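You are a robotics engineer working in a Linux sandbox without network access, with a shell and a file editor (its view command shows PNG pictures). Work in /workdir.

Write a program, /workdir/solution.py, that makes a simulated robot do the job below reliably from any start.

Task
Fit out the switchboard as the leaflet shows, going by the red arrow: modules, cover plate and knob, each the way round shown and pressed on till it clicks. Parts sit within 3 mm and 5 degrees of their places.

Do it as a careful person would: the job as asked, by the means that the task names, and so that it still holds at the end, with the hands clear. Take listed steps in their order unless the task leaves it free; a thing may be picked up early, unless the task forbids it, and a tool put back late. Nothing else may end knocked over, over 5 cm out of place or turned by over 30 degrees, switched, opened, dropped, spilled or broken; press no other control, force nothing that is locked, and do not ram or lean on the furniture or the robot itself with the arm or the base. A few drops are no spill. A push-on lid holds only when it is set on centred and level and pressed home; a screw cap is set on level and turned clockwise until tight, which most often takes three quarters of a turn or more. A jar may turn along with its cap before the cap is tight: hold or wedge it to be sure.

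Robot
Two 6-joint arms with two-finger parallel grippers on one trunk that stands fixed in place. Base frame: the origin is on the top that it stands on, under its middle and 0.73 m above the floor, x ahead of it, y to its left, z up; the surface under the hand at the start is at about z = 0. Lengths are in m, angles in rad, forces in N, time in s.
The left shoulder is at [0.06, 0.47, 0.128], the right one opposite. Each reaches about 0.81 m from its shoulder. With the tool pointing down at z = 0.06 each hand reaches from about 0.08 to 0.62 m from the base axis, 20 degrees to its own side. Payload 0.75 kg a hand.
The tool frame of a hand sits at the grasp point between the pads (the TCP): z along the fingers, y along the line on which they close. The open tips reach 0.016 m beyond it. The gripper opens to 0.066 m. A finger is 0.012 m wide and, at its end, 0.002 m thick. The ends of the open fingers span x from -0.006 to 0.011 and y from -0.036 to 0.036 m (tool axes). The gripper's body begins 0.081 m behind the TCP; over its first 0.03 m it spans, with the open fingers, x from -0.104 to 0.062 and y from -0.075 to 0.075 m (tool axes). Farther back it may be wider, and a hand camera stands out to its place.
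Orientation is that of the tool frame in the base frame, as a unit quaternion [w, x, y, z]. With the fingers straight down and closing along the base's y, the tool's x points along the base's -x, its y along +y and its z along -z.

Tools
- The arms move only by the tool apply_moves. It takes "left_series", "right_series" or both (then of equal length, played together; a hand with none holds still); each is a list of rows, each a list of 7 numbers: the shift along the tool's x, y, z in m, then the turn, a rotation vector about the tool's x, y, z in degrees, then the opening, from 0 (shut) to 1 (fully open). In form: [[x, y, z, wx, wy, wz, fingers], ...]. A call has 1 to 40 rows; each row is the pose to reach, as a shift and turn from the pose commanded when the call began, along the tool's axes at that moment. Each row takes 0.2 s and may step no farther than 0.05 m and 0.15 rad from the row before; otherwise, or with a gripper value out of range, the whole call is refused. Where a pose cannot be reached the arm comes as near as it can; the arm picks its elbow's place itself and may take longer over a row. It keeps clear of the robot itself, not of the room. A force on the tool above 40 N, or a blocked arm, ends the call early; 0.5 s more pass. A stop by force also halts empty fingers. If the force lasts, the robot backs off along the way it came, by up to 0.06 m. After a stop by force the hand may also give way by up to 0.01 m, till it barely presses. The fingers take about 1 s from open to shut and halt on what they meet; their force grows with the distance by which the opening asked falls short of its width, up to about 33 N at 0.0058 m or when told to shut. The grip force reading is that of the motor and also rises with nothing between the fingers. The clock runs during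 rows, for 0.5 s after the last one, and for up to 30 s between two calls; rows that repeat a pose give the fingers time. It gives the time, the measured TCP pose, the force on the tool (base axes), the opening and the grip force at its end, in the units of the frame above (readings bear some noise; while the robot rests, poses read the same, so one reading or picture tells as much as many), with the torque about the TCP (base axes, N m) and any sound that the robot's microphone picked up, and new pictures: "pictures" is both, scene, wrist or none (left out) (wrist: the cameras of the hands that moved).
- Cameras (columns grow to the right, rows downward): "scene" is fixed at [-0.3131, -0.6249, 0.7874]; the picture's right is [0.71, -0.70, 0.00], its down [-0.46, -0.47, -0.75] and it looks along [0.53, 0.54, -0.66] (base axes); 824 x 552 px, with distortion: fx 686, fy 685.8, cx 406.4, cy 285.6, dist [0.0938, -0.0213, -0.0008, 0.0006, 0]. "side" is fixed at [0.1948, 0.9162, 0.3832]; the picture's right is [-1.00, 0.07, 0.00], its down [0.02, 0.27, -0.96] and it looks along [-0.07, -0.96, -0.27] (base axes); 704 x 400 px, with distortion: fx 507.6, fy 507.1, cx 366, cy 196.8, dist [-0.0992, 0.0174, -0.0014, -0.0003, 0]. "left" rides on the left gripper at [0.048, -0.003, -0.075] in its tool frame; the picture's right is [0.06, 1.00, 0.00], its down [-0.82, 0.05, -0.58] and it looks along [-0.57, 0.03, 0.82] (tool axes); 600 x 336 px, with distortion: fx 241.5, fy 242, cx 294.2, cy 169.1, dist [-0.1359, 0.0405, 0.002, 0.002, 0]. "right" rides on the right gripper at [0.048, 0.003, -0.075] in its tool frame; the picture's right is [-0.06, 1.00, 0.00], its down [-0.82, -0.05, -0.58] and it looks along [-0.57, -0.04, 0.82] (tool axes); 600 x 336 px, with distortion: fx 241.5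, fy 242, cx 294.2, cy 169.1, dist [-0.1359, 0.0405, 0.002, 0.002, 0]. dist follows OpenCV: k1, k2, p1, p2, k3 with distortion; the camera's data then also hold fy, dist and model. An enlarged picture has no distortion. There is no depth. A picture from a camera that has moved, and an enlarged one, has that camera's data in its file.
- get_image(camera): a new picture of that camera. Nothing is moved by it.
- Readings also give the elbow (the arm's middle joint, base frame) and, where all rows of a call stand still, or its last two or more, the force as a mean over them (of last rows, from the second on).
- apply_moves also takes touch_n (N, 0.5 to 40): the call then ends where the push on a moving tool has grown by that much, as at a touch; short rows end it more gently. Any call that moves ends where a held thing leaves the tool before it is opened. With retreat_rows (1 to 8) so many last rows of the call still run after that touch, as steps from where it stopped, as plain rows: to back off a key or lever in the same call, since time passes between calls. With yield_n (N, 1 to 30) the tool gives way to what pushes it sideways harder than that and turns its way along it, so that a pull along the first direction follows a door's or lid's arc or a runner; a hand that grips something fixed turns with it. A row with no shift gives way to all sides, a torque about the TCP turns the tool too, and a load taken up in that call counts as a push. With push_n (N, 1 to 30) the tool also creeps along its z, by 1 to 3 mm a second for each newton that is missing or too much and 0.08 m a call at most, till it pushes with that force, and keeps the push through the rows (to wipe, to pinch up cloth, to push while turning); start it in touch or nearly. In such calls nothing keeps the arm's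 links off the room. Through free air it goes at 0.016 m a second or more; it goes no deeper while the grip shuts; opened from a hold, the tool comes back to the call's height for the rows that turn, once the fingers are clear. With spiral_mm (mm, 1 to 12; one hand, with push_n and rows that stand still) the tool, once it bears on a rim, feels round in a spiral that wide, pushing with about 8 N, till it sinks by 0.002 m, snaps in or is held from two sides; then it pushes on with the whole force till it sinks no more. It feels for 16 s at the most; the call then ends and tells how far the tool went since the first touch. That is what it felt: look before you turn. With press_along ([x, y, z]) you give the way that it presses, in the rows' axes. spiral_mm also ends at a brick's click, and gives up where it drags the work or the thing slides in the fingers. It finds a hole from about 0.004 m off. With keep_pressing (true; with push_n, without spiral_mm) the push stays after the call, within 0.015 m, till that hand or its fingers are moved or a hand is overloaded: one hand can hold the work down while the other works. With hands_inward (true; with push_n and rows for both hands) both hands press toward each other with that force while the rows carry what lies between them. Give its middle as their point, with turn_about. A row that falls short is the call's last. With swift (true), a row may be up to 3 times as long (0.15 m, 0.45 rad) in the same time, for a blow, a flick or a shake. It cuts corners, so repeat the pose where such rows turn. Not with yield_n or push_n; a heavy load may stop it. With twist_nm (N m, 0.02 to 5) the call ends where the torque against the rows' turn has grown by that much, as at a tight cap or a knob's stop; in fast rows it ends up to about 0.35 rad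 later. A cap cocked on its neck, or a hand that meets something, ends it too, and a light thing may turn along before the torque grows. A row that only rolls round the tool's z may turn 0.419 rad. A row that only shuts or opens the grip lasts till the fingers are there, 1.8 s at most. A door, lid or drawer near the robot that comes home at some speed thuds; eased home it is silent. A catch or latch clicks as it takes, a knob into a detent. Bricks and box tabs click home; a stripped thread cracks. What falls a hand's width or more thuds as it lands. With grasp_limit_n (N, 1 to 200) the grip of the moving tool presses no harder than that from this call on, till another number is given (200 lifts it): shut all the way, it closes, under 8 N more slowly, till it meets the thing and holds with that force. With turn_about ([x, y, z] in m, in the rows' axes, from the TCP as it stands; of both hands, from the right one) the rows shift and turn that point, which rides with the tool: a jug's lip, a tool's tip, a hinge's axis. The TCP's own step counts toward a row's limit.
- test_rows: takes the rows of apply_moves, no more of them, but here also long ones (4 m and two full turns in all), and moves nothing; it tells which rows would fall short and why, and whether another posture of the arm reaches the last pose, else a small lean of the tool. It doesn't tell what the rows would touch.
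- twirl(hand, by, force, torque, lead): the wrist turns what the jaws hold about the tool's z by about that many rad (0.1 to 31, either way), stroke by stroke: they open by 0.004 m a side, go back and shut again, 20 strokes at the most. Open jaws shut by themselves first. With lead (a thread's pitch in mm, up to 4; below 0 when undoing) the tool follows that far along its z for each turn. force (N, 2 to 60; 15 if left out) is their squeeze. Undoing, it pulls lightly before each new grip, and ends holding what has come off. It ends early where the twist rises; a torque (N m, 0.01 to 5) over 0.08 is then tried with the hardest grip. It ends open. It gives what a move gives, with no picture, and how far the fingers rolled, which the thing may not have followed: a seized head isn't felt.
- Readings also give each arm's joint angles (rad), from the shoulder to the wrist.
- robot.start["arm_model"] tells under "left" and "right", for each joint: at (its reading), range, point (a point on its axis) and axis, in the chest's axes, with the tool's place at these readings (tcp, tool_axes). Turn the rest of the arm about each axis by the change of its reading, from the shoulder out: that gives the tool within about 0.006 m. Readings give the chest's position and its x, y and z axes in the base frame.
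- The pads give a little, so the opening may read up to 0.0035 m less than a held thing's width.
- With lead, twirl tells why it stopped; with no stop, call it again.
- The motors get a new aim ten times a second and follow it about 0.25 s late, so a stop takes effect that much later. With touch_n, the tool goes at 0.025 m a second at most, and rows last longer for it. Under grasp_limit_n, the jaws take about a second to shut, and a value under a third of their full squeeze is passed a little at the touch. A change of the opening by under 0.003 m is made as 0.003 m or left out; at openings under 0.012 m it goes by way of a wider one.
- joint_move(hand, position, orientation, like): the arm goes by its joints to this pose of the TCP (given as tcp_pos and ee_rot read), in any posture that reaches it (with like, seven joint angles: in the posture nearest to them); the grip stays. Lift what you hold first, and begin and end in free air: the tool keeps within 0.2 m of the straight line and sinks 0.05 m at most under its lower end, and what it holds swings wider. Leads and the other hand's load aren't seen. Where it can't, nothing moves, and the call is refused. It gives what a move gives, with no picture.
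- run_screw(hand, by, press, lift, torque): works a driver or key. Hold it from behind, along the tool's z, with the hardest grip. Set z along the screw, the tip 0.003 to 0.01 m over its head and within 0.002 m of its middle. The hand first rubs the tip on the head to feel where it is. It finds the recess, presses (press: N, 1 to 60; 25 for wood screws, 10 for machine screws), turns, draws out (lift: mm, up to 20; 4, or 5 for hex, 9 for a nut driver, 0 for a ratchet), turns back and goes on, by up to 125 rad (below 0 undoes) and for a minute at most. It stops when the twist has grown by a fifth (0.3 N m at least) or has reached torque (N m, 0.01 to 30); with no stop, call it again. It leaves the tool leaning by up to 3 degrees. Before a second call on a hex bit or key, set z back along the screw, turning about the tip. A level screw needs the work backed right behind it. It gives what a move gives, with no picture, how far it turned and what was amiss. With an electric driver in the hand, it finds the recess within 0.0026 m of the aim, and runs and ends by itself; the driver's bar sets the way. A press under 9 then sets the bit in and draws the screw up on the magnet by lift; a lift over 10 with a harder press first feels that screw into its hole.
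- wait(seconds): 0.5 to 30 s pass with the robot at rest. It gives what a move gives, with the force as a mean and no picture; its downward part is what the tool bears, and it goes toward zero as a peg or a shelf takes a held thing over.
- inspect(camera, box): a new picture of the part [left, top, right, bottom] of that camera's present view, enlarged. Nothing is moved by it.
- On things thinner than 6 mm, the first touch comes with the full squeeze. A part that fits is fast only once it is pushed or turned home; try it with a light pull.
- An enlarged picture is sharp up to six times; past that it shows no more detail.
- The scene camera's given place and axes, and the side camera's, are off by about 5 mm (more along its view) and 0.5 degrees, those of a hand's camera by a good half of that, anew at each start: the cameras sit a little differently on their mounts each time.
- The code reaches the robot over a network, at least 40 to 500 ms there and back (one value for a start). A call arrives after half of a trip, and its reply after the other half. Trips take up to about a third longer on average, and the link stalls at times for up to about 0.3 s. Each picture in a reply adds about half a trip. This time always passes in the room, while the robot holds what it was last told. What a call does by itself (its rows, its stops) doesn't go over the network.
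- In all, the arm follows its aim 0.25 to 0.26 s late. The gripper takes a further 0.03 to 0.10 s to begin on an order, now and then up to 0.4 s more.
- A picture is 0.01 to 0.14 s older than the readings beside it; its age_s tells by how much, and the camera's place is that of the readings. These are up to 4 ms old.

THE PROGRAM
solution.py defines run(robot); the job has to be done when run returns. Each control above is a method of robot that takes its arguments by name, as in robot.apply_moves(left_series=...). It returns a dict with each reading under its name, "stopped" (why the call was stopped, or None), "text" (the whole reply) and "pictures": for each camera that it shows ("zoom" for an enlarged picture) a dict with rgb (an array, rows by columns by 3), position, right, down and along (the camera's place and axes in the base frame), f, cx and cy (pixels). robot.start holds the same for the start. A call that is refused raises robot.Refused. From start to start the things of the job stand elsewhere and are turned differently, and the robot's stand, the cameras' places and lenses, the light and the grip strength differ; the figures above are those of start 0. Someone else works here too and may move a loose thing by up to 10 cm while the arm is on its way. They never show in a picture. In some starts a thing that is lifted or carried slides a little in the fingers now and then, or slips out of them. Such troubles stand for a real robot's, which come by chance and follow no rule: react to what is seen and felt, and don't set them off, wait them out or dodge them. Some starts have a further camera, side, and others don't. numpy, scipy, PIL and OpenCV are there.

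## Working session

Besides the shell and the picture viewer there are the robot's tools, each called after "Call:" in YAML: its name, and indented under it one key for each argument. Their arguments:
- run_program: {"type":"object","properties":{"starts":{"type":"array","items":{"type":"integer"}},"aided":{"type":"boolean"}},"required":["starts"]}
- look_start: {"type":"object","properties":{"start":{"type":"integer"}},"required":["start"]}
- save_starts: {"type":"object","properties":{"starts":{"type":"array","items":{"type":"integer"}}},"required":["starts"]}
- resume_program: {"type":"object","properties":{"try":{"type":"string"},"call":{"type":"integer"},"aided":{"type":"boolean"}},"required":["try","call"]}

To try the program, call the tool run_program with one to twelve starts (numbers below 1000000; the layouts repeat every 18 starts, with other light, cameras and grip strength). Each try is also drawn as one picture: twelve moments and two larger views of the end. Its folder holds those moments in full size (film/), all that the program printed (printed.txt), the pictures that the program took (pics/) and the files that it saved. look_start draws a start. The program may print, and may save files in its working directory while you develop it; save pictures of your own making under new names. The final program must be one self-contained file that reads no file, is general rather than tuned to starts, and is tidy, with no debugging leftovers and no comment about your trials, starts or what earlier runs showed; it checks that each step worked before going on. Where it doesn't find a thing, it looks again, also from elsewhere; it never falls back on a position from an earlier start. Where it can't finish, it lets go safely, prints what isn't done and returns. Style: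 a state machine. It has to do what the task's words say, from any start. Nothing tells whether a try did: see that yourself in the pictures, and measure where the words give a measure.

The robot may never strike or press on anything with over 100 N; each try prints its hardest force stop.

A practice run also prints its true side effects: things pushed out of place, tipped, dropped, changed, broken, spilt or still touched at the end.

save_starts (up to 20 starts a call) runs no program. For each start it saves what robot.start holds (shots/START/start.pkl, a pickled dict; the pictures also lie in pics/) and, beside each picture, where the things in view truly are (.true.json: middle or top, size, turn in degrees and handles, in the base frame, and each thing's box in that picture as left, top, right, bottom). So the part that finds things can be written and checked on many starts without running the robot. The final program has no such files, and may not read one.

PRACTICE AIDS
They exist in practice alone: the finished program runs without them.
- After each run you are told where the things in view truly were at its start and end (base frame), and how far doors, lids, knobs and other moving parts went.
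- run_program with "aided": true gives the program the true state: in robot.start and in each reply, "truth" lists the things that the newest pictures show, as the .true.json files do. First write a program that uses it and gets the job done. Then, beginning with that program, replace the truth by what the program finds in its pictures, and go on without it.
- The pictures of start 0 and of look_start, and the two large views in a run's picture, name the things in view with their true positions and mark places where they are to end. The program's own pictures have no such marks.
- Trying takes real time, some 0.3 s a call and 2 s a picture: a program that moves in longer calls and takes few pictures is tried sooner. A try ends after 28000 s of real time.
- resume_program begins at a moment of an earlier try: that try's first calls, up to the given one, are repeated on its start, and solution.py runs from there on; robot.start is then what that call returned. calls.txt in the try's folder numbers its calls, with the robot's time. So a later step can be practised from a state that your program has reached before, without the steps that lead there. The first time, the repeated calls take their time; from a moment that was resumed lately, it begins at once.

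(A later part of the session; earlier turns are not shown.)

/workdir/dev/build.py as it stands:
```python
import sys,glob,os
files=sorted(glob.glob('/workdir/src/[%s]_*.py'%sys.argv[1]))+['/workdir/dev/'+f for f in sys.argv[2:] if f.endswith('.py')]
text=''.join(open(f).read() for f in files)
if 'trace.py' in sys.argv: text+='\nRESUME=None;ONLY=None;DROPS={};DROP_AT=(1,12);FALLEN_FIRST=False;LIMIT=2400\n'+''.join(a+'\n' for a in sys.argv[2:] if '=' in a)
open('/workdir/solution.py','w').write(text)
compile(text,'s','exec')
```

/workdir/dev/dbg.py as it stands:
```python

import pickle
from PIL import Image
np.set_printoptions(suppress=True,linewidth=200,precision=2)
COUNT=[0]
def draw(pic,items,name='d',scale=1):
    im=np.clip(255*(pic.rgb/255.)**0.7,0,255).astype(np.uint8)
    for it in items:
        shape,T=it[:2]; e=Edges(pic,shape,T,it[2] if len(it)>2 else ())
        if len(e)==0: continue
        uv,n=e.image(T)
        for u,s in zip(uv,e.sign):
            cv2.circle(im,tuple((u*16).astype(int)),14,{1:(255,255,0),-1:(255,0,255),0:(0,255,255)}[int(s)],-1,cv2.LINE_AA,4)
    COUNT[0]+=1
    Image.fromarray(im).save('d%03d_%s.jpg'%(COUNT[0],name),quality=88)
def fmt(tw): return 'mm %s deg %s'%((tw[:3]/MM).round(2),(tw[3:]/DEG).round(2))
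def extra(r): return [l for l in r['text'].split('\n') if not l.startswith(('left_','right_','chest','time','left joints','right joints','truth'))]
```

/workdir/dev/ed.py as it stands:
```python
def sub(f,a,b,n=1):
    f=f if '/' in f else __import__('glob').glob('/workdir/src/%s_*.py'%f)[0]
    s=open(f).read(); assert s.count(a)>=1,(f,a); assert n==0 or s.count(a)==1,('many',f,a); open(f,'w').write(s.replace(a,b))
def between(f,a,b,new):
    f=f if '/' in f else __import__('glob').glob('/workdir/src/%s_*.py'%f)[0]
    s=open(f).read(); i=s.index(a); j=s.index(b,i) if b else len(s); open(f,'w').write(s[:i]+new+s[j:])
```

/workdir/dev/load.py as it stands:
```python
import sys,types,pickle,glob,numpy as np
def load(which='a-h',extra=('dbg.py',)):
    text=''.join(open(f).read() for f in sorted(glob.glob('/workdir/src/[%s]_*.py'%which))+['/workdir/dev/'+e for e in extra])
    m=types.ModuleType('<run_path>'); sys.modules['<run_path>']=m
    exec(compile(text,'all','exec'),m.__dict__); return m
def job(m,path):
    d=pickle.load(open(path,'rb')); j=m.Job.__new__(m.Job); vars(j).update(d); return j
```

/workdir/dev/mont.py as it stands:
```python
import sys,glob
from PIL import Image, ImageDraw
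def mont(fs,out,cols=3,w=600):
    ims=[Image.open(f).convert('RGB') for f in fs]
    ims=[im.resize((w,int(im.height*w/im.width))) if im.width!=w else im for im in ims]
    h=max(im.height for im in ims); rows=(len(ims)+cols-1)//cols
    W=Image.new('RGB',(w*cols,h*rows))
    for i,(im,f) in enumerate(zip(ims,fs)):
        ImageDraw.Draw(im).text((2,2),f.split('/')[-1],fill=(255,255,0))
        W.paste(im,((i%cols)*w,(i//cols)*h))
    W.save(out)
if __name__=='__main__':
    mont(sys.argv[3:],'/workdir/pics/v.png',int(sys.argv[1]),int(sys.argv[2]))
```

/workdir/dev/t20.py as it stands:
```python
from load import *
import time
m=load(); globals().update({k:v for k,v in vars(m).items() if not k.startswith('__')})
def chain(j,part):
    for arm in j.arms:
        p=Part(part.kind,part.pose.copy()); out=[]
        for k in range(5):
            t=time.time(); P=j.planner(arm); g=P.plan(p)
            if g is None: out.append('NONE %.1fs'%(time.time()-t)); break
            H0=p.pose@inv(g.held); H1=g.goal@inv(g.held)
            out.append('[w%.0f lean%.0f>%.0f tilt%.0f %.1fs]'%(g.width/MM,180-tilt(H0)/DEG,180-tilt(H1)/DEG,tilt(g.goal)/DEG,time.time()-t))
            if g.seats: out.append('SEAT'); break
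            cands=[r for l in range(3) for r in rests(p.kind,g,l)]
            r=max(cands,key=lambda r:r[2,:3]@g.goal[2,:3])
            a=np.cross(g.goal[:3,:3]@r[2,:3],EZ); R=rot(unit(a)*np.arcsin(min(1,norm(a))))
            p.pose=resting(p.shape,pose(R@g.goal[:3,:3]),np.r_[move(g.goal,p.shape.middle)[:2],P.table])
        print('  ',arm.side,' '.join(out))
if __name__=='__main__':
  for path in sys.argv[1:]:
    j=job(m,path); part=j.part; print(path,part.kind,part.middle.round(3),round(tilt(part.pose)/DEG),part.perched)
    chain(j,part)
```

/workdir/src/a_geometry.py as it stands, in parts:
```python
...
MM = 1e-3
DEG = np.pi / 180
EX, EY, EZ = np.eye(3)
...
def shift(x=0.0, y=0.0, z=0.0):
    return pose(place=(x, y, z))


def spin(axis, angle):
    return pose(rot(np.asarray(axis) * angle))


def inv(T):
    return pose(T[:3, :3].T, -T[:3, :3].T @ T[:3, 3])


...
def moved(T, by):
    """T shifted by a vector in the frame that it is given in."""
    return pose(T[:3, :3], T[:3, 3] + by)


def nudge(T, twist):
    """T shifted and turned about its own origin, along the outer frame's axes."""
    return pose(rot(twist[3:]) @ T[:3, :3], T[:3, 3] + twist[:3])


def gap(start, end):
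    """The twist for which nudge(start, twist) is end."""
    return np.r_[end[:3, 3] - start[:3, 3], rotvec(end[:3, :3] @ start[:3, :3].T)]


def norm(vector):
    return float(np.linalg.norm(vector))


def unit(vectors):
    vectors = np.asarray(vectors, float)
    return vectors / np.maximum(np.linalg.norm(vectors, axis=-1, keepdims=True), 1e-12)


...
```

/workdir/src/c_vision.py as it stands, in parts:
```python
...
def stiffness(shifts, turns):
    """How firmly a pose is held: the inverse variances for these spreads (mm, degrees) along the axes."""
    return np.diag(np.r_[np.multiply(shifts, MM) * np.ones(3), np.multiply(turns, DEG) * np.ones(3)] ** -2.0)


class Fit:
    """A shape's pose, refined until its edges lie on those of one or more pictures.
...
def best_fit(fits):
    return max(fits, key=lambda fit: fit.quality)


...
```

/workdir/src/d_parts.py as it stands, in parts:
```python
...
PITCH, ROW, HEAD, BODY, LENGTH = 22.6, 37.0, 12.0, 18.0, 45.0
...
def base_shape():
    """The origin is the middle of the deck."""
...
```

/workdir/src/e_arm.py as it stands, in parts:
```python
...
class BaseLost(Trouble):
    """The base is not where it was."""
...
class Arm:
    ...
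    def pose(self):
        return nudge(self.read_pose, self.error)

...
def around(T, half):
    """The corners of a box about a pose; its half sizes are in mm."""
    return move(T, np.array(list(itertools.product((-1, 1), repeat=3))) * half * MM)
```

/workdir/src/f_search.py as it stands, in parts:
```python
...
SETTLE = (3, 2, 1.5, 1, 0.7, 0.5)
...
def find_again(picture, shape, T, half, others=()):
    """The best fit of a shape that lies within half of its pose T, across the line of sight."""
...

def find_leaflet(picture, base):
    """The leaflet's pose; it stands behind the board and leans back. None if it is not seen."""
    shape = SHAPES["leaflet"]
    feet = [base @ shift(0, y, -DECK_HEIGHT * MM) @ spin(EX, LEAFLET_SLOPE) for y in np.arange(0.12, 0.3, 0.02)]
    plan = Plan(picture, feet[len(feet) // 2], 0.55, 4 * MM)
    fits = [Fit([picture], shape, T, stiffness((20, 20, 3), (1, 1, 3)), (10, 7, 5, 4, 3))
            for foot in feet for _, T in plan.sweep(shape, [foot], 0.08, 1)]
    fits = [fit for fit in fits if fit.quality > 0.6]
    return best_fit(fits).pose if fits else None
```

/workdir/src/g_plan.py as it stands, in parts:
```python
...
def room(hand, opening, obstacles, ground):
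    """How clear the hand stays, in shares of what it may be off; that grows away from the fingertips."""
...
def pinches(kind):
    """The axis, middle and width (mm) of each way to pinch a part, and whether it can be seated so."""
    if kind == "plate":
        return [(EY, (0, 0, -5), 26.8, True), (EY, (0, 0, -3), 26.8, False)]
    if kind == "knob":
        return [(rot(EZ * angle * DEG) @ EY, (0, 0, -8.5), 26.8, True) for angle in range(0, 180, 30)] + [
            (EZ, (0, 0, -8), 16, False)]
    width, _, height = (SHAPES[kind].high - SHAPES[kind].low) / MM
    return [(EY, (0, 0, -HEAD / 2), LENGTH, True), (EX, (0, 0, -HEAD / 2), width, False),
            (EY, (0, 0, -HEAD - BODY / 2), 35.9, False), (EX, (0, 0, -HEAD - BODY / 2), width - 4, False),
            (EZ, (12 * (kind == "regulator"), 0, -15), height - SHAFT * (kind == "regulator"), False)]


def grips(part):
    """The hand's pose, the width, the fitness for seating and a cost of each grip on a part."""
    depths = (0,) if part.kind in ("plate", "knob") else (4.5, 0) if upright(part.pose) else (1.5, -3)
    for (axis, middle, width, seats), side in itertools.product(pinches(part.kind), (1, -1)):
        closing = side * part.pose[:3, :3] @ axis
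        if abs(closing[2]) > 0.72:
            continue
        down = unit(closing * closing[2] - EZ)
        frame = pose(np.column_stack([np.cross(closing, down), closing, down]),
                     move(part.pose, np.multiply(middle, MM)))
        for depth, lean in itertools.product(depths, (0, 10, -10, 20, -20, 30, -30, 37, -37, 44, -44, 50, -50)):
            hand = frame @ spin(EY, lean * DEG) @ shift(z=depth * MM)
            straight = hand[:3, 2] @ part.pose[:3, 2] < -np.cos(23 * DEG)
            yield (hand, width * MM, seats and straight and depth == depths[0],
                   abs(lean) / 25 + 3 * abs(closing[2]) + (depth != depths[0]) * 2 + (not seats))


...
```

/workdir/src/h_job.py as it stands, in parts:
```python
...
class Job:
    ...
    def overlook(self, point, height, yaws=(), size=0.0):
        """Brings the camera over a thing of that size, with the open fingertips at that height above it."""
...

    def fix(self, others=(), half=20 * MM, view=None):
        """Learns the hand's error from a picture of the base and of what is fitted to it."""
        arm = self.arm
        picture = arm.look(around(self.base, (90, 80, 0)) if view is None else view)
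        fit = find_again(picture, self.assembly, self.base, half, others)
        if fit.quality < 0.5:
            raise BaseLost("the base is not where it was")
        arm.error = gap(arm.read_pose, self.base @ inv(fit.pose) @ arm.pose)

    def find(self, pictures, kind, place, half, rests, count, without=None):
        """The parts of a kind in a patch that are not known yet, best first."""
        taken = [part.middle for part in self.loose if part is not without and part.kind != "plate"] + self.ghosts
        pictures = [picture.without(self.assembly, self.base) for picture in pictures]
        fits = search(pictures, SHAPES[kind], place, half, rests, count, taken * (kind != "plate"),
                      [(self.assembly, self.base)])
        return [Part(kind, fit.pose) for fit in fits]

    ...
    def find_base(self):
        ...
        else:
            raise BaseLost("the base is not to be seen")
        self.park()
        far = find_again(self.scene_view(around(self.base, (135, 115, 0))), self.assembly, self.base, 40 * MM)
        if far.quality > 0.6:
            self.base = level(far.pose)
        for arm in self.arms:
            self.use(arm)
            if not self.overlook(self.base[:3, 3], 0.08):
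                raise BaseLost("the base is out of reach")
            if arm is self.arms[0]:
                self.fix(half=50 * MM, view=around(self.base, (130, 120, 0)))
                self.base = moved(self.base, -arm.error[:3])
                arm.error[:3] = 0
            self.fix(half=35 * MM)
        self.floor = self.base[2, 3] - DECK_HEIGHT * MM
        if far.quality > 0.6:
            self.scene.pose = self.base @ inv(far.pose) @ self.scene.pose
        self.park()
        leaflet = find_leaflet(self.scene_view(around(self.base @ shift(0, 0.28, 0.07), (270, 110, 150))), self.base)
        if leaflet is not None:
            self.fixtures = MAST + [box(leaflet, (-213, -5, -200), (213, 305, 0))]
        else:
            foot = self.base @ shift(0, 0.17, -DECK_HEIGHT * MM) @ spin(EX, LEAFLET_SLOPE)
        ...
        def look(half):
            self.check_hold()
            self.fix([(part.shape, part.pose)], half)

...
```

Call:
run_program:
  starts: [9,1,3,7]
  aided: true

```text
start 9: the program ran to its end; ended at 28 s after 18 calls; force stops 0; side effects: none; picture: runs/025_start9/film.png
truly, at the start (base frame, m): switchboard base middle [0.184, 0.005, 0.032], turned -90.0 degrees; white switch module middle [0.341, 0.196, 0.016], turned 140.0 degrees; white switch module middle [0.314, 0.245, 0.021], turned -90.0 degrees; white switch module middle [0.229, 0.185, 0.021], turned -90.0 degrees; white switch module middle [0.229, 0.245, 0.021], turned -90.0 degrees; red indicator module middle [0.314, 0.305, 0.021], turned -90.0 degrees; grey blank module middle [0.229, 0.305, 0.019], turned -90.0 degrees; white socket module middle [0.139, 0.26, 0.019], turned -90.0 degrees; black charger module middle [0.109, -0.18, 0.019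], turned -90.0 degrees; cream regulator module middle [0.139, 0.18, 0.025], turned -90.0 degrees; gold cover plate middle [0.264, -0.245, 0.021], turned -90.0 degrees; black regulator knob middle [0.008, -0.239, 0.008], turned 46.0 degrees
truly, at the end (base frame, m): switchboard base middle [0.184, 0.005, 0.032], turned -90.0 degrees; white switch module middle [0.341, 0.196, 0.016], turned 140.0 degrees; white switch module middle [0.314, 0.245, 0.021], turned -90.0 degrees; white switch module middle [0.229, 0.185, 0.021], turned -90.0 degrees; white switch module middle [0.229, 0.245, 0.021], turned -90.0 degrees; red indicator module middle [0.314, 0.305, 0.021], turned -90.0 degrees; grey blank module middle [0.229, 0.305, 0.019], turned -90.0 degrees; white socket module middle [0.139, 0.26, 0.019], turned -90.0 degrees; black charger module middle [0.109, -0.18, 0.019], turned -90.0 degrees; cream regulator module middle [0.139, 0.18, 0.025], turned -90.0 degrees; gold cover plate middle [0.264, -0.245, 0.021], turned -90.0 degrees; black regulator knob middle [0.008, -0.239, 0.008], turned 46.0 degrees; green parts tray middle [0.214, 0.0, 0.008], turned -90.0 degrees; switchboard leaflet middle [0.481, 0.0, 0.133], turned -90.0 degrees

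start 1: the program ran to its end; ended at 25 s after 18 calls; force stops 0; side effects: none; picture: runs/025_start1/film.png
truly, at the start (base frame, m): switchboard base middle [0.185, 0.004, 0.032], turned -89.0 degrees; white switch module middle [0.337, 0.11, 0.015], turned 167.0 degrees; white switch module middle [0.312, 0.246, 0.021], turned -89.0 degrees; white switch module middle [0.228, 0.184, 0.021], turned -89.0 degrees; white switch module middle [0.227, 0.244, 0.021], turned -89.0 degrees; red indicator module middle [0.311, 0.306, 0.021], turned -89.0 degrees; grey blank module middle [0.226, 0.304, 0.019], turned -89.0 degrees; white socket module middle [0.137, 0.258, 0.019], turned -89.0 degrees; black charger module middle [0.112, -0.182, 0.019], turned -89.0 degrees; cream regulator module middle [0.138, 0.178, 0.025], turned -89.0 degrees; gold cover plate middle [0.268, -0.245, 0.021], turned -89.0 degrees; black regulator knob middle [0.148, -0.326, 0.012], turned -7.0 degrees
truly, at the end (base frame, m): switchboard base middle [0.185, 0.004, 0.032], turned -89.0 degrees; white switch module middle [0.337, 0.11, 0.015], turned 167.0 degrees; white switch module middle [0.312, 0.246, 0.021], turned -89.0 degrees; white switch module middle [0.228, 0.184, 0.021], turned -89.0 degrees; white switch module middle [0.227, 0.244, 0.021], turned -89.0 degrees; red indicator module middle [0.311, 0.306, 0.021], turned -89.0 degrees; grey blank module middle [0.226, 0.304, 0.019], turned -89.0 degrees; white socket module middle [0.137, 0.258, 0.019], turned -89.0 degrees; black charger module middle [0.112, -0.182, 0.019], turned -89.0 degrees; cream regulator module middle [0.138, 0.178, 0.025], turned -89.0 degrees; gold cover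 plate middle [0.268, -0.245, 0.021], turned -89.0 degrees; black regulator knob middle [0.148, -0.326, 0.012], turned -7.0 degrees; green parts tray middle [0.215, -0.001, 0.008], turned -89.0 degrees; switchboard leaflet middle [0.481, 0.0, 0.133], turned -90.0 degrees

start 3: the program ran to its end; ended at 21 s after 18 calls; force stops 0; side effects: none; picture: runs/025_start3/film.png
truly, at the start (base frame, m): switchboard base middle [0.184, 0.005, 0.032], turned -90.0 degrees; white switch module middle [0.314, 0.185, 0.021], turned -90.0 degrees; white switch module middle [0.314, 0.245, 0.021], turned -90.0 degrees; white switch module middle [0.229, 0.185, 0.021], turned -90.0 degrees; white switch module middle [0.229, 0.245, 0.021], turned -90.0 degrees; red indicator module middle [0.314, 0.305, 0.021], turned -90.0 degrees; grey blank module middle [0.229, 0.305, 0.019], turned -90.0 degrees; white socket module middle [0.139, 0.26, 0.019], turned -90.0 degrees; black charger module middle [0.109, -0.18, 0.019], turned -90.0 degrees; cream regulator module middle [0.139, 0.18, 0.025], turned -90.0 degrees; gold cover plate middle [0.264, -0.245, 0.021], turned -90.0 degrees; black regulator knob middle [0.109, -0.265, 0.012], turned -90.0 degrees
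truly, at the end (base frame, m): switchboard base middle [0.184, 0.005, 0.032], turned -90.0 degrees; white switch module middle [0.314, 0.185, 0.021], turned -90.0 degrees; white switch module middle [0.314, 0.245, 0.021], turned -90.0 degrees; white switch module middle [0.229, 0.185, 0.021], turned -90.0 degrees; white switch module middle [0.229, 0.245, 0.021], turned -90.0 degrees; red indicator module middle [0.314, 0.305, 0.021], turned -90.0 degrees; grey blank module middle [0.229, 0.305, 0.019], turned -90.0 degrees; white socket module middle [0.139, 0.26, 0.019], turned -90.0 degrees; black charger module middle [0.109, -0.18, 0.019], turned -90.0 degrees; cream regulator module middle [0.139, 0.18, 0.025], turned -90.0 degrees; gold cover plate middle [0.264, -0.245, 0.021], turned -90.0 degrees; black regulator knob middle [0.109, -0.265, 0.012], turned -90.0 degrees; green parts tray middle [0.214, 0.0, 0.008], turned -90.0 degrees; switchboard leaflet middle [0.484, 0.019, 0.133], turned -89.0 degrees

start 7: the program ran to its end; ended at 28 s after 18 calls; force stops 0; side effects: none; picture: runs/025_start7/film.png
truly, at the start (base frame, m): switchboard base middle [0.184, 0.005, 0.032], turned -90.0 degrees; white switch module middle [0.332, 0.097, 0.015], turned 140.0 degrees; white switch module middle [0.314, 0.245, 0.021], turned -90.0 degrees; white switch module middle [0.229, 0.185, 0.021], turned -90.0 degrees; white switch module middle [0.229, 0.245, 0.021], turned -90.0 degrees; red indicator module middle [0.314, 0.305, 0.021], turned -90.0 degrees; grey blank module middle [0.229, 0.305, 0.019], turned -90.0 degrees; white socket module middle [0.139, 0.26, 0.019], turned -90.0 degrees; black charger module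 middle [0.109, -0.18, 0.019], turned -90.0 degrees; cream regulator module middle [0.139, 0.18, 0.025], turned -90.0 degrees; gold cover plate middle [0.264, -0.245, 0.021], turned -90.0 degrees; black regulator knob middle [0.109, -0.265, 0.012], turned -90.0 degrees
truly, at the end (base frame, m): switchboard base middle [0.184, 0.005, 0.032], turned -90.0 degrees; white switch module middle [0.332, 0.097, 0.015], turned 140.0 degrees; white switch module middle [0.314, 0.245, 0.021], turned -90.0 degrees; white switch module middle [0.229, 0.185, 0.021], turned -90.0 degrees; white switch module middle [0.229, 0.245, 0.021], turned -90.0 degrees; red indicator module middle [0.314, 0.305, 0.021], turned -90.0 degrees; grey blank module middle [0.229, 0.305, 0.019], turned -90.0 degrees; white socket module middle [0.139, 0.26, 0.019], turned -90.0 degrees; black charger module middle [0.109, -0.18, 0.019], turned -90.0 degrees; cream regulator module middle [0.139, 0.18, 0.025], turned -90.0 degrees; gold cover plate middle [0.264, -0.245, 0.021], turned -90.0 degrees; black regulator knob middle [0.109, -0.265, 0.012], turned -90.0 degrees; green parts tray middle [0.214, 0.0, 0.008], turned -90.0 degrees; switchboard leaflet middle [0.481, 0.0, 0.133], turned -90.0 degrees
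```

```bash
cd /workdir/dev; cat > t24.py <<'EOF'
from load import *
import time
m=load(); globals().update({k:v for k,v in vars(m).items() if not k.startswith('__')})
shape=base_shape(); rng=np.random.default_rng(0)
def sight(picture,T):
    hold=stiffness(15,5)
    fit=find_again(picture,shape,T,50*MM)
    for _ in range(3):
        if fit.quality>0.85: break
        fit=best_fit([fit,find_again(picture,shape,fit.pose,30*MM)]+[Fit([picture],shape,fit.pose@shift(k*PITCH*MM),hold,(8,6,4)+SETTLE) for k in (-2,-1,-0.5,0,0.5,1,2)])
    return fit
def sight2(picture,T):
    hold=stiffness(15,5)
    fit=find_again(picture,shape,T,50*MM)
    for _ in range(2):
        fit=best_fit([fit]+[Fit([picture],shape,fit.pose@shift(k*PITCH*MM/2),hold,(8,6,4)+SETTLE) for k in range(-4,5)])
    return fit
for path in sorted(glob.glob('/workdir/runs/025_*/first.pkl')):
    for pic,base,hand,side,ok in pickle.load(open(path,'rb')):
        pic.smooth=cv2.GaussianBlur(pic.rgb.astype(np.float32),(0,0),0.8); pic.blind=pic.blind.astype(np.float32)
        ref=sight(pic,base); draw(pic,[(shape,ref.pose)],side)
        res=[]
        for k in range(12):
            w=hand@shift(z=-0.12); E=nudge(w,np.r_[unit(rng.normal(size=3))*0.02,unit(rng.normal(size=3))*8*DEG])@inv(w)
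            T=E@ref.pose; t=time.time()
            fs=[find_again(pic,shape,T,50*MM),sight(pic,T),sight2(pic,T)]
            res.append([(norm(gap(f.pose,ref.pose)[:3])<2*MM,f.quality) for f in fs])
        res=np.array(res)
        print(path[14:24],side,ok,'q%.2f v%.2f'%(ref.quality,ref.seen),fmt(gap(base,ref.pose)),'ok',res[:,:,0].sum(0),'wrong q max',(res[:,:,1]*(1-res[:,:,0])).max(0))
EOF
cd /tmp/w; rm -f *; time python3 /workdir/dev/t24.py; python3 /workdir/dev/mont.py 4 420 d*.jpg
```

```text
025_start1 left True q0.80 v0.97 mm [ 9.04 10.02 -8.19] deg [ 2.49 -1.07  2.97] ok [ 6. 12. 12.] wrong q max [0.41 0.   0.  ]
025_start1 right True q0.92 v0.96 mm [ -9.33 -11.37  -3.15] deg [-1.59  2.29 -1.33] ok [ 4. 12. 12.] wrong q max [0.55 0.   0.  ]
025_start3 left True q0.91 v0.97 mm [  9.93 -10.69   6.93] deg [-0.91 -0.79 -0.29] ok [ 5. 12. 12.] wrong q max [0.62 0.   0.  ]
025_start3 right True q0.86 v0.97 mm [  2.82 -11.6    0.69] deg [-0.78  2.69  0.15] ok [ 2. 12. 12.] wrong q max [0.5 0.  0. ]
025_start7 left True q0.93 v0.91 mm [-14.2   14.18  -5.57] deg [ 2.29 -1.85 -2.11] ok [ 8. 12. 12.] wrong q max [0.46 0.   0.  ]
025_start7 right True q0.86 v0.89 mm [-29.41   0.71  -0.31] deg [-0.11  2.46  0.26] ok [ 6. 12. 12.] wrong q max [0.43 0.   0.  ]
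025_start9 left True q0.93 v0.97 mm [  4.85   2.75 -12.37] deg [ 3.17 -2.43 -2.39] ok [ 6. 12. 12.] wrong q max [0.54 0.   0.  ]
025_start9 right True q0.88 v0.94 mm [-12.32   2.83  -1.07] deg [ 2.31  1.26 -1.97] ok [ 7. 12. 12.] wrong q max [0.49 0.   0.  ]
real	3m59.770s
user	3m56.278s
sys	0m4.464s
```

View /workdir/pics/v.png

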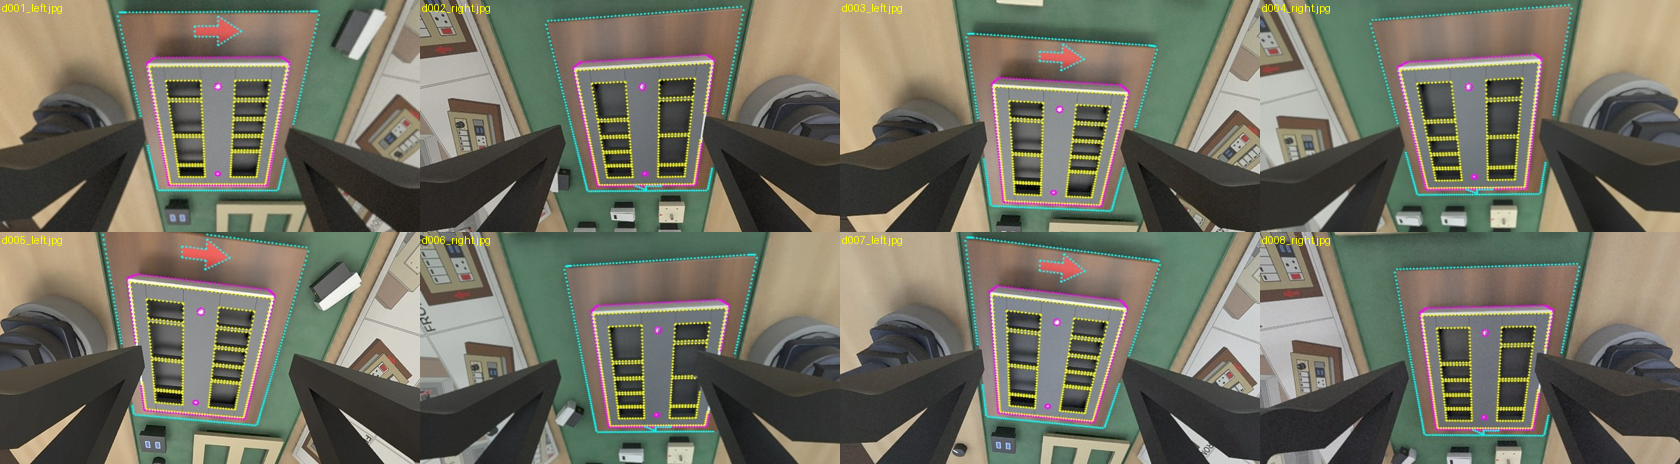

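```bash
cd /workdir/dev; cat > e1.py <<'EOF'
from ed import *
sub('f','''def find_leaflet(''','''def find_along_rows(picture, shape, fit, others):
    """The best fit of the base near another one. Its slots repeat, so that a fit may be out by a pitch or two."""
    for _ in range(2):
        fit = best_fit([fit] + [Fit([picture], shape, fit.pose @ shift(k * PITCH * MM / 2), stiffness(15, 5),
                                    (8, 6, 4) + SETTLE, others) for k in range(-4, 5)])
    return fit


def find_leaflet(''')
between('h','    def fix(self','    def find(self','''    def fix(self, others=(), half=20 * MM, afresh=False):
        """Learns the hand's error from a picture of the base and of what is fitted to it."""
        arm = self.arm
        picture = arm.look(around(self.base, (150, 140, 0) if afresh else (90, 80, 0)))
        fit = find_again(picture, self.assembly, self.base, half, others)
        if afresh or fit.quality < 0.66:
            fit = find_along_rows(picture, self.assembly, fit, others)
        if fit.quality < 0.58:
            raise BaseLost("the base is not where it was")
        arm.error = gap(arm.read_pose, self.base @ inv(fit.pose) @ arm.pose)

''')
between('h','''            if not self.overlook(self.base[:3, 3], 0.08):''','''        self.floor = self.base[2, 3]''','''            for height, size in ((0.15, 0.11), (0.08, 0)):
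                if not self.overlook(self.base[:3, 3], height, (), size):
                    raise BaseLost("the base is out of reach")
                self.fix(half=50 * MM if size else 20 * MM, afresh=size > 0)
            if arm is self.arms[0]:
                self.base = moved(self.base, -arm.error[:3])
                arm.error[:3] = 0
''')
EOF
python3 e1.py; cd ..; grep -B22 -A12 'fingers missed' runs/024_start0/trace.txt | cut -c1-150; grep -B14 -A6 "pop" runs/024_start0/trace.txt | cut -c1-150
```

```text
   see 53 switch q0.55 v0.82 [0.1 -0.0 -0.7] [1.2 -0.7 -0.1]
   see 54 switch q0.64 v0.84 [-1.8 -0.8 -1.7] [6.2 1.3 -1.1]
   see 55 switch q0.67 v0.77 [0.8 0.5 -0.1] [1.2 -0.6 -0.1]
   see 56 switch q0.57 v0.83 [-3.6 -2.3 -4.2] [0.7 -1.0 0.4]
   see 57 switch q0.68 v0.77 [0.5 0.7 1.8] [-2.6 5.3 -0.1]
   see 58 switch q0.37 v0.82 [-3.0 -3.1 -4.3] [-8.2 -7.3 8.1]
   see 59 switch q0.46 v0.70 [3.4 1.5 9.5] [-1.4 2.7 -0.1]
   settle [0.9 -1.4 0.2] [-7.0 -2.0 1.0]
   grip 49.9 49.8
approach switch call 308 t 306
   plan left 0.2s bench [420.0 509.9 30.7] y120 t0 w45/58 z[0.44 0.24 -0.87] x[0.8 0.4 0.5]
   blocked by robot
   search 60 switch [361.0 440.0 -1.0] p1 n8 1s 0.71 [347.3 430.7 10.9] y3 t84 | 0.71 [347.3 430.7 10.9] y-177 t84
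grasp switch call 315 t 312
   plan left 0.6s bench [420.0 509.9 30.7] y120 t0 w35/49 z[0.52 0.31 -0.8] x[0.7 0.3 0.6]
   settle [-0.7 2.0 -0.2] [2.0 -0.0 -2.0]
   see 61 switch q0.89 v1.00 [1.6 1.0 2.1] [-1.5 0.5 0.6]
   settle [0.7 -1.5 -0.5] [-5.0 2.0 2.0]
   see 62 switch q0.75 v1.00 [0.7 -0.4 -0.4] [0.5 -0.1 0.2]
   settle [0.5 0.5 -0.7] [-3.0 1.0 1.0]
   grip 0.0 42.9
   grip 49.9 49.9
TROUBLE the fingers missed the switch ['grasp:1600']
   truth [359.0 439.0 11.0] y28 t83 [221.0 16.0 59.0] y-89 t0 [221.0 62.0 59.0] y-90 t0 [221.0 39.0 59.0] y-89 t0
recover switch call 327 t 321
   grip 66.0 65.9
lose switch call 330 t 323
   search 63 switch [363.0 438.0 5.0] p1 n7 1s 0.81 [347.8 427.1 1.2] y109 t88 | 0.80 [347.2 437.9 40.7] y-63 t81
approach switch call 335 t 328
   plan left 0.4s bench [348.7 433.4 13.2] y30 t83 w33/47 z[-0.04 -0.02 -1.0] x[-0.5 0.9 0.0]
   search 64 switch [359.0 434.0 -14.0] p1 n8 1s 0.87 [348.1 431.0 12.5] y-150 t83 | 0.77 [351.6 427.8 3.5] y126 t91
grasp switch call 339 t 331
   plan left 0.6s bench [420.0 509.9 30.7] y-60 t0 w45/58 z[0.44 0.24 -0.87] x[0.8 0.4 0.5]
   settle [0.3 0.8 0.3] [5.0 -3.0 -2.0]
   see 65 switch q0.66 v1.00 [0.7 0.5 0.2] [1.1 0.7 0.3]
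   see 28 switch q0.86 v1.00 [0.2 -0.2 -0.4] [-0.1 -0.1 -0.0]
   settle [0.0 -0.8 0.9] [0.0 -0.0 3.0]
   see 29 switch q0.86 v1.00 [-0.1 -0.1 -0.1] [0.1 0.0 0.0]
   settle [-0.2 0.5 -0.2] [-1.0 -1.0 -3.0]
   grip 0.0 43.8
   see 30 switch q0.92 v0.79 [-0.0 -0.6 0.3] [0.0 -0.2 0.0]
insert switch call 127 t 132
   see 31 switch q0.85 v0.79 [-0.0 0.0 -0.0] [0.0 0.0 -0.0]
   see 32 base q0.88 v0.53 [-0.0 -0.4 0.1] [-0.1 0.0 0.0]
   descend 1.0 [-1.9 -0.5 7.2] [0.3 0.0 0.0] F[0.0 -1.0 2.0]
   see 33 switch q0.91 v0.79 [0.0 0.1 -0.0] [-0.6 -0.2 0.1]
   see 34 base q0.89 v0.55 [-0.0 0.1 -0.3] [0.0 -0.1 -0.0]
   descend 0.6 [0.8 0.4 3.9] [-0.1 -0.0 -0.3] F[1.0 -1.0 4.0]
   descend 0.6 [1.2 0.8 3.8] [-0.1 0.1 0.1] F[1.0 -1.0 4.0]
   ! ['heard: pop']
   descend 0.6 [0.7 0.5 4.3] [0.2 0.0 0.2] F[1.0 -1.0 3.0]
   descend 0 [-0.0 -0.4 -4.0] [-0.1 -0.0 0.0] F[-0.0 -1.0 2.0]
   sink [0.0 -0.3 -11.1] [-0.1 -0.2 0.0] F[1.0 -2.0 2.0]
   grip 52.0 51.8
press switch call 158 t 165
   see 35 base q0.90 v0.66 [0.2 0.4 -0.1] [0.1 0.0 0.0]
```

```bash
cd /workdir; awk '/call 2[6-9][0-9] /{p=1} p' runs/024_start0/trace.txt | head -42 | cut -c1-150; cd runs/024_start0;  python3 ../../dev/mont.py 4 420 d049* d051* d052* d053* d057* d060* d061* d062* d063* d064* d065* d066*
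```

```text
approach switch call 276 t 272
   plan left 0.5s bench [353.5 451.2 13.2] y120 t83 w35/49 z[0.0 -0.0 -1.0] x[1.0 0.0 0.0]
   search 49 switch [370.0 193.0 -0.0] p1 n8 1s 0.78 [380.4 193.1 10.2] y-1 t115 | 0.78 [380.4 193.1 10.2] y179 t115
grasp switch call 282 t 278
   plan left 0.9s bench [348.7 433.4 13.2] y30 t83 w35/49 z[-0.0 0.01 -1.0] x[1.0 0.0 0.0]
   settle [-0.5 0.1 0.0] [5.0 -6.0 1.0]
   see 50 switch q0.73 v1.00 [-0.3 -0.3 -0.0] [-0.2 0.6 0.0]
   settle [-1.7 1.4 -1.8] [-3.0 3.0 1.0]
   see 51 switch q0.76 v1.00 [-0.0 -0.2 -0.2] [-0.0 0.2 -0.0]
   settle [0.7 0.9 -0.1] [1.0 0.0 -0.0]
   grip 0.0 34.8
   see 52 switch q0.75 v0.83 [-0.3 0.0 0.0] [-0.2 -0.6 0.0]
set_down switch call 296 t 288
   see 53 switch q0.55 v0.82 [0.1 -0.0 -0.7] [1.2 -0.7 -0.1]
   see 54 switch q0.64 v0.84 [-1.8 -0.8 -1.7] [6.2 1.3 -1.1]
   see 55 switch q0.67 v0.77 [0.8 0.5 -0.1] [1.2 -0.6 -0.1]
   see 56 switch q0.57 v0.83 [-3.6 -2.3 -4.2] [0.7 -1.0 0.4]
   see 57 switch q0.68 v0.77 [0.5 0.7 1.8] [-2.6 5.3 -0.1]
   see 58 switch q0.37 v0.82 [-3.0 -3.1 -4.3] [-8.2 -7.3 8.1]
   see 59 switch q0.46 v0.70 [3.4 1.5 9.5] [-1.4 2.7 -0.1]
   settle [0.9 -1.4 0.2] [-7.0 -2.0 1.0]
   grip 49.9 49.8
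approach switch call 308 t 306
   plan left 0.2s bench [420.0 509.9 30.7] y120 t0 w45/58 z[0.44 0.24 -0.87] x[0.8 0.4 0.5]
   blocked by robot
   search 60 switch [361.0 440.0 -1.0] p1 n8 1s 0.71 [347.3 430.7 10.9] y3 t84 | 0.71 [347.3 430.7 10.9] y-177 t84
grasp switch call 315 t 312
   plan left 0.6s bench [420.0 509.9 30.7] y120 t0 w35/49 z[0.52 0.31 -0.8] x[0.7 0.3 0.6]
   settle [-0.7 2.0 -0.2] [2.0 -0.0 -2.0]
   see 61 switch q0.89 v1.00 [1.6 1.0 2.1] [-1.5 0.5 0.6]
   settle [0.7 -1.5 -0.5] [-5.0 2.0 2.0]
   see 62 switch q0.75 v1.00 [0.7 -0.4 -0.4] [0.5 -0.1 0.2]
   settle [0.5 0.5 -0.7] [-3.0 1.0 1.0]
   grip 0.0 42.9
   grip 49.9 49.9
TROUBLE the fingers missed the switch ['grasp:1600']
   truth [359.0 439.0 11.0] y28 t83 [221.0 16.0 59.0] y-89 t0 [221.0 62.0 59.0] y-90 t0 [221.0 39.0 59.0] y-89 t0
recover switch call 327 t 321
   grip 66.0 65.9
lose switch call 330 t 323
   search 63 switch [363.0 438.0 5.0] p1 n7 1s 0.81 [347.8 427.1 1.2] y109 t88 | 0.80 [347.2 437.9 40.7] y-63 t81
approach switch call 335 t 328
```

View /workdir/pics/v.png

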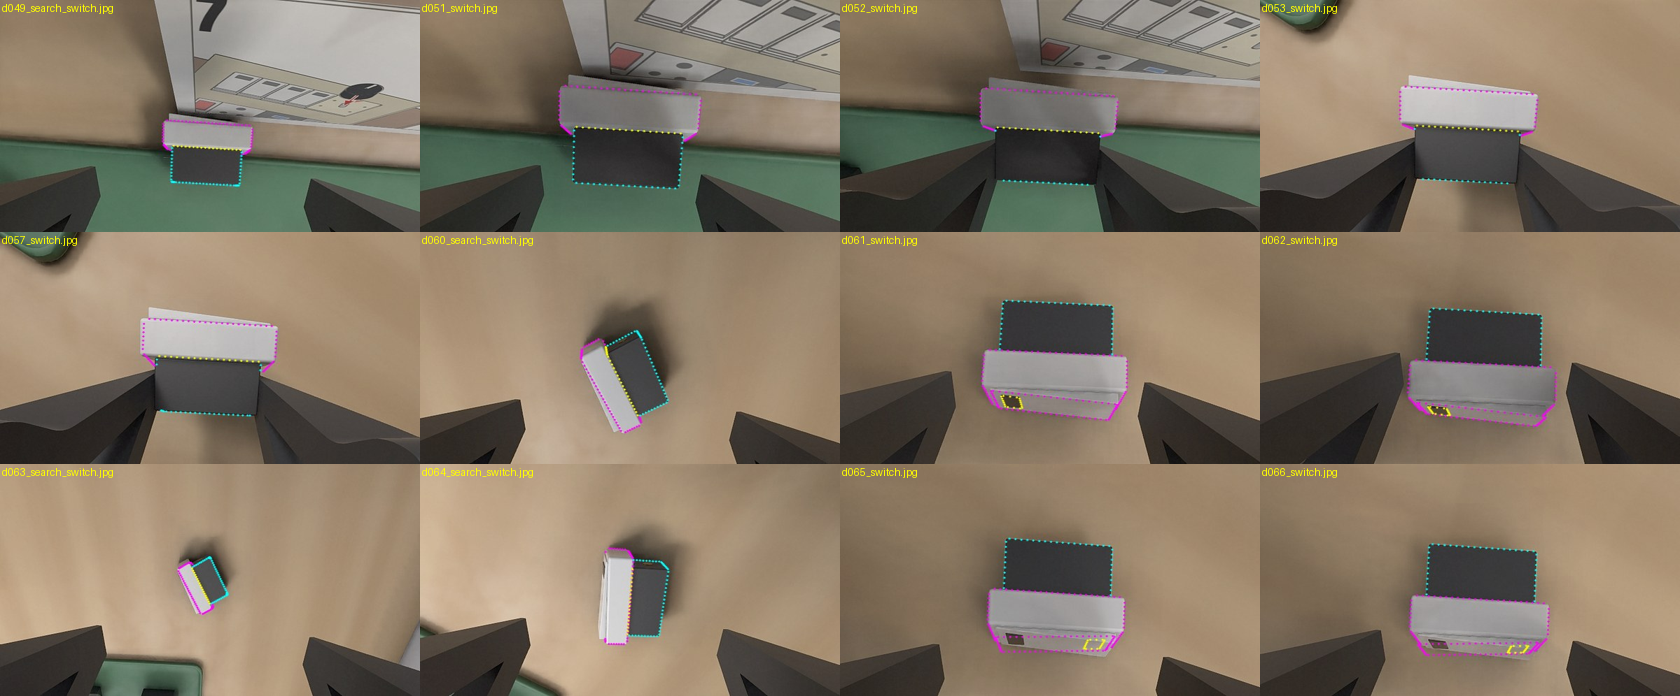

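```bash
cd /workdir; for s in 2 12 16; do echo == $s; awk '/^grasp plate/{p=1} p' runs/024_start$s/trace.txt | grep -v -E '^   (settle|plan)' | head -24 | cut -c1-130; done; grep -l "left the tool" runs/0{1[5-9],2[0-3]}_*/trace.txt | while read f; do echo $f $(grep -A3 "TROUBLE.*left the tool" $f | grep ^recover | awk '{print $2}'); done
```

```text
== 2
grasp plate call 687 t 776
   see 140 plate q0.98 v0.51 [1.4 1.1 0.7] [0.2 -0.4 0.4]
   see 141 plate q0.97 v0.47 [0.0 0.3 -0.1] [0.1 0.2 0.1]
   grip 0.0 26.2
   see 142 plate q0.90 v0.36 [0.1 -0.6 -0.4] [-0.4 0.5 0.2]
insert plate call 702 t 789
   ! ['stopped in row 6 (right hand): the held thing left the tool; the commanded pose is now the measured one']
TROUBLE stopped in row 6 (right hand): the held thing left the tool; the commanded pose is now the measured one ['insert:1651', 't
   truth [262.0 -247.0 21.0] y-90 t0
recover plate call 704 t 792
   grip 66.0 65.9
lose plate call 707 t 795
   search 143 plate [264.0 -242.0 15.0] p1 n1 1s 0.93 [263.2 -244.0 24.1] y90 t1
approach plate call 711 t 798
   search 144 plate [263.0 -244.0 12.0] p1 n1 1s 0.93 [262.9 -243.4 23.9] y-90 t1
grasp plate call 716 t 802
   see 145 plate q0.98 v0.52 [1.2 0.7 0.8] [0.2 -0.4 0.1]
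   see 146 plate q0.98 v0.47 [0.3 0.3 -0.1] [0.0 0.0 0.3]
   grip 0.0 26.2
   see 147 plate q0.90 v0.36 [0.1 0.4 -0.0] [0.1 0.7 0.0]
insert plate call 729 t 815
   see 148 plate q0.85 v0.36 [0.0 -0.3 -0.1] [-0.1 -0.1 -0.1]
   see 149 base q0.80 v0.33 [-0.2 0.1 0.1] [-0.1 0.1 -0.1]
   descend 1.0 [-0.0 0.3 7.0] [0.0 0.1 -0.0] F[1.0 1.0 1.0]
== 12
grasp plate call 661 t 698
   see 130 plate q0.97 v0.47 [-0.6 8.0 3.6] [0.6 -0.1 0.8]
   see 131 plate q0.95 v0.41 [-0.6 0.8 0.4] [0.2 0.2 0.1]
   grip 0.0 26.0
   ! ['stopped in row 5 (right hand): the held thing left the tool; the commanded pose is now the measured one']
TROUBLE stopped in row 5 (right hand): the held thing left the tool; the commanded pose is now the measured one ['grasp:1601', 'li
   truth [264.0 -245.0 21.0] y-90 t0
recover plate call 674 t 710
   grip 66.0 66.1
lose plate call 677 t 712
   search 132 plate [272.0 -246.0 18.0] p1 n1 1s 0.97 [275.3 -257.6 26.0] y89 t3 | 0.71 [274.9 -280.6 26.9] y-91 t3
approach plate call 681 t 715
   search 133 plate [275.0 -258.0 12.0] p1 n1 1s 0.98 [271.8 -257.3 22.6] y-90 t3
grasp plate call 686 t 719
   see 134 plate q0.97 v0.48 [-0.2 9.7 4.6] [0.8 -0.2 0.7]
   see 135 plate q0.96 v0.41 [-0.1 0.1 0.8] [0.3 0.0 -0.0]
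   grip 0.0 26.0
   see 136 plate q0.89 v0.30 [0.0 0.8 -0.3] [-1.4 0.4 0.4]
insert plate call 699 t 730
   see 137 plate q0.87 v0.31 [0.2 0.8 -0.0] [-0.3 0.1 -0.0]
   see 138 base q0.84 v0.25 [-0.2 -0.5 0.1] [-0.3 -0.2 -0.1]
   descend 1.0 [-0.2 1.2 6.5] [0.2 0.2 0.1] F[1.0 0.0 2.0]
   see 139 plate q0.89 v0.30 [-0.1 0.0 0.1] [-0.0 -0.1 -0.1]
   see 140 base q0.75 v0.20 [-0.2 0.0 0.2] [0.2 0.1 0.2]
== 16
grasp plate call 681 t 687
   see 123 plate q0.75 v0.45 [-2.5 -4.8 3.5] [-0.3 -2.3 -0.1]
   see 124 plate q0.77 v0.45 [-1.1 2.3 -2.3] [0.5 1.4 -0.3]
   grip 0.0 26.2
   ! ['stopped in row 5 (right hand): the held thing left the tool; the commanded pose is now the measured one']
TROUBLE stopped in row 5 (right hand): the held thing left the tool; the commanded pose is now the measured one ['grasp:1601', 'li
   truth [262.0 -247.0 21.0] y-90 t0
recover plate call 694 t 699
   grip 66.0 65.7
lose plate call 697 t 701
   search 125 plate [269.0 -244.0 13.0] p1 n1 2s 0.94 [271.7 -240.1 24.7] y90 t1 | 0.68 [271.8 -264.1 24.7] y-90 t2
approach plate call 701 t 706
   search 126 plate [272.0 -240.0 12.0] p1 n1 1s 0.93 [272.5 -241.6 24.9] y-90 t2
grasp plate call 705 t 709
   see 127 plate q0.97 v0.46 [-3.1 -0.2 -0.6] [0.0 0.4 -0.2]
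   see 128 plate q0.97 v0.44 [-0.3 -0.2 0.1] [0.0 -0.1 -0.2]
   grip 0.0 26.2
   see 129 plate q0.83 v0.34 [-0.0 -1.6 -0.3] [0.5 -1.3 0.2]
insert plate call 719 t 721
   see 130 plate q0.86 v0.35 [0.0 1.7 -0.3] [-0.6 -0.0 -0.1]
   see 131 base q0.76 v0.31 [0.9 -0.3 0.1] [-0.2 -0.1 -0.0]
   descend 1.0 [-0.4 -0.3 6.9] [0.3 0.2 -0.1] F[0.0 1.0 2.0]
   see 132 plate q0.90 v0.35 [-0.1 0.5 -0.1] [-0.1 0.0 0.0]
   see 133 base q0.73 v0.28 [0.3 -0.2 0.4] [-0.1 0.6 -0.0]
runs/016_start12/trace.txt
runs/016_start14/trace.txt plate
runs/016_start6/trace.txt plate
```

```bash
cd /workdir/dev; cat > e1.py <<'EOF'
from ed import *
sub('g','''(EY, (0, 0, -HEAD - BODY / 2), 35.9, False), (EX, (0, 0, -HEAD - BODY / 2), width - 4, False),''','''(EY, (0, 0, -HEAD - 0.7 * BODY), 35.9, False), (EX, (0, 0, -HEAD - 0.7 * BODY), width - 4, False),''')
sub('g','''        for depth, lean in itertools.product(depths, (0, 10, -10, 20, -20, 30, -30, 37, -37, 44, -44, 50, -50)):
            hand = frame @ spin(EY, lean * DEG) @ shift(z=depth * MM)
''','''        for depth, lean in itertools.product(depths, (0, 10, -10, 20, -20, 30, -30, 37, -37, 44, -44, 50, -50)):
            hand = frame @ spin(EY, lean * DEG) @ shift(z=depth * MM)
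            if middle[2] < -HEAD - BODY / 2 and room(hand, width * MM, [head], -1) < 0.6:
                continue
''')
sub('g','''    for (axis, middle, width, seats), side in itertools.product(pinches(part.kind), (1, -1)):''','''    head = (inv(part.pose), *part.shape.boxes[0])
    for (axis, middle, width, seats), side in itertools.product(pinches(part.kind), (1, -1)):''')
EOF
python3 e1.py; python3 t20.py /workdir/runs/023_start0/job0200.pkl $(ls /workdir/runs/023_start5/job*|tail -1) /workdir/runs/024_start0/job0276.pkl /workdir/runs/024_start0/job0308.pkl; (python3 t21.py 3 > /tmp/o1 &) ; python3 t21.py 4; sleep 8; cat /tmp/o1; cd ..;  python3 dev/build.py a-h dbg.py trace.py LIMIT=3000 "DROPS={'plate':1,'knob':1}" 'DROP_AT=(0.8,6)'
```

```text
/workdir/runs/023_start0/job0200.pkl switch [0.37 0.04 0.03] 104 False
   left [w18 lean0>28 tilt76 0.2s] [w22 lean30>46 tilt0 0.1s] [w45 lean0>0 tilt0 0.1s] SEAT
   right [w18 lean0>28 tilt76 0.2s] [w22 lean30>46 tilt0 0.1s] [w45 lean0>0 tilt0 0.1s] SEAT
/workdir/runs/023_start5/job0281.pkl indicator [0.16 0.11 0.04] 179 True
   left [w18 lean50>43 tilt88 0.4s] [w22 lean30>46 tilt0 0.1s] [w45 lean0>0 tilt0 0.1s] SEAT
   right [w36 lean44>40 tilt95 0.3s] [w45 lean30>53 tilt0 0.1s] [w45 lean0>0 tilt0 0.1s] SEAT
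/workdir/runs/024_start0/job0276.pkl switch [0.37 0.19 0.02] 115 False
   left [w36 lean0>32 tilt83 0.3s] [w45 lean44>39 tilt0 0.1s] [w45 lean0>0 tilt0 0.1s] SEAT
   right NONE 0.0s
/workdir/runs/024_start0/job0308.pkl switch [0.36 0.44 0.01] 83 False
   left [w45 lean30>53 tilt0 0.1s] [w45 lean0>0 tilt0 0.1s] SEAT
   right NONE 0.0s
0 70
knob [0.24 0.05 0.07] 0 [False, False] [0, 0] 0.5s
1 70
```

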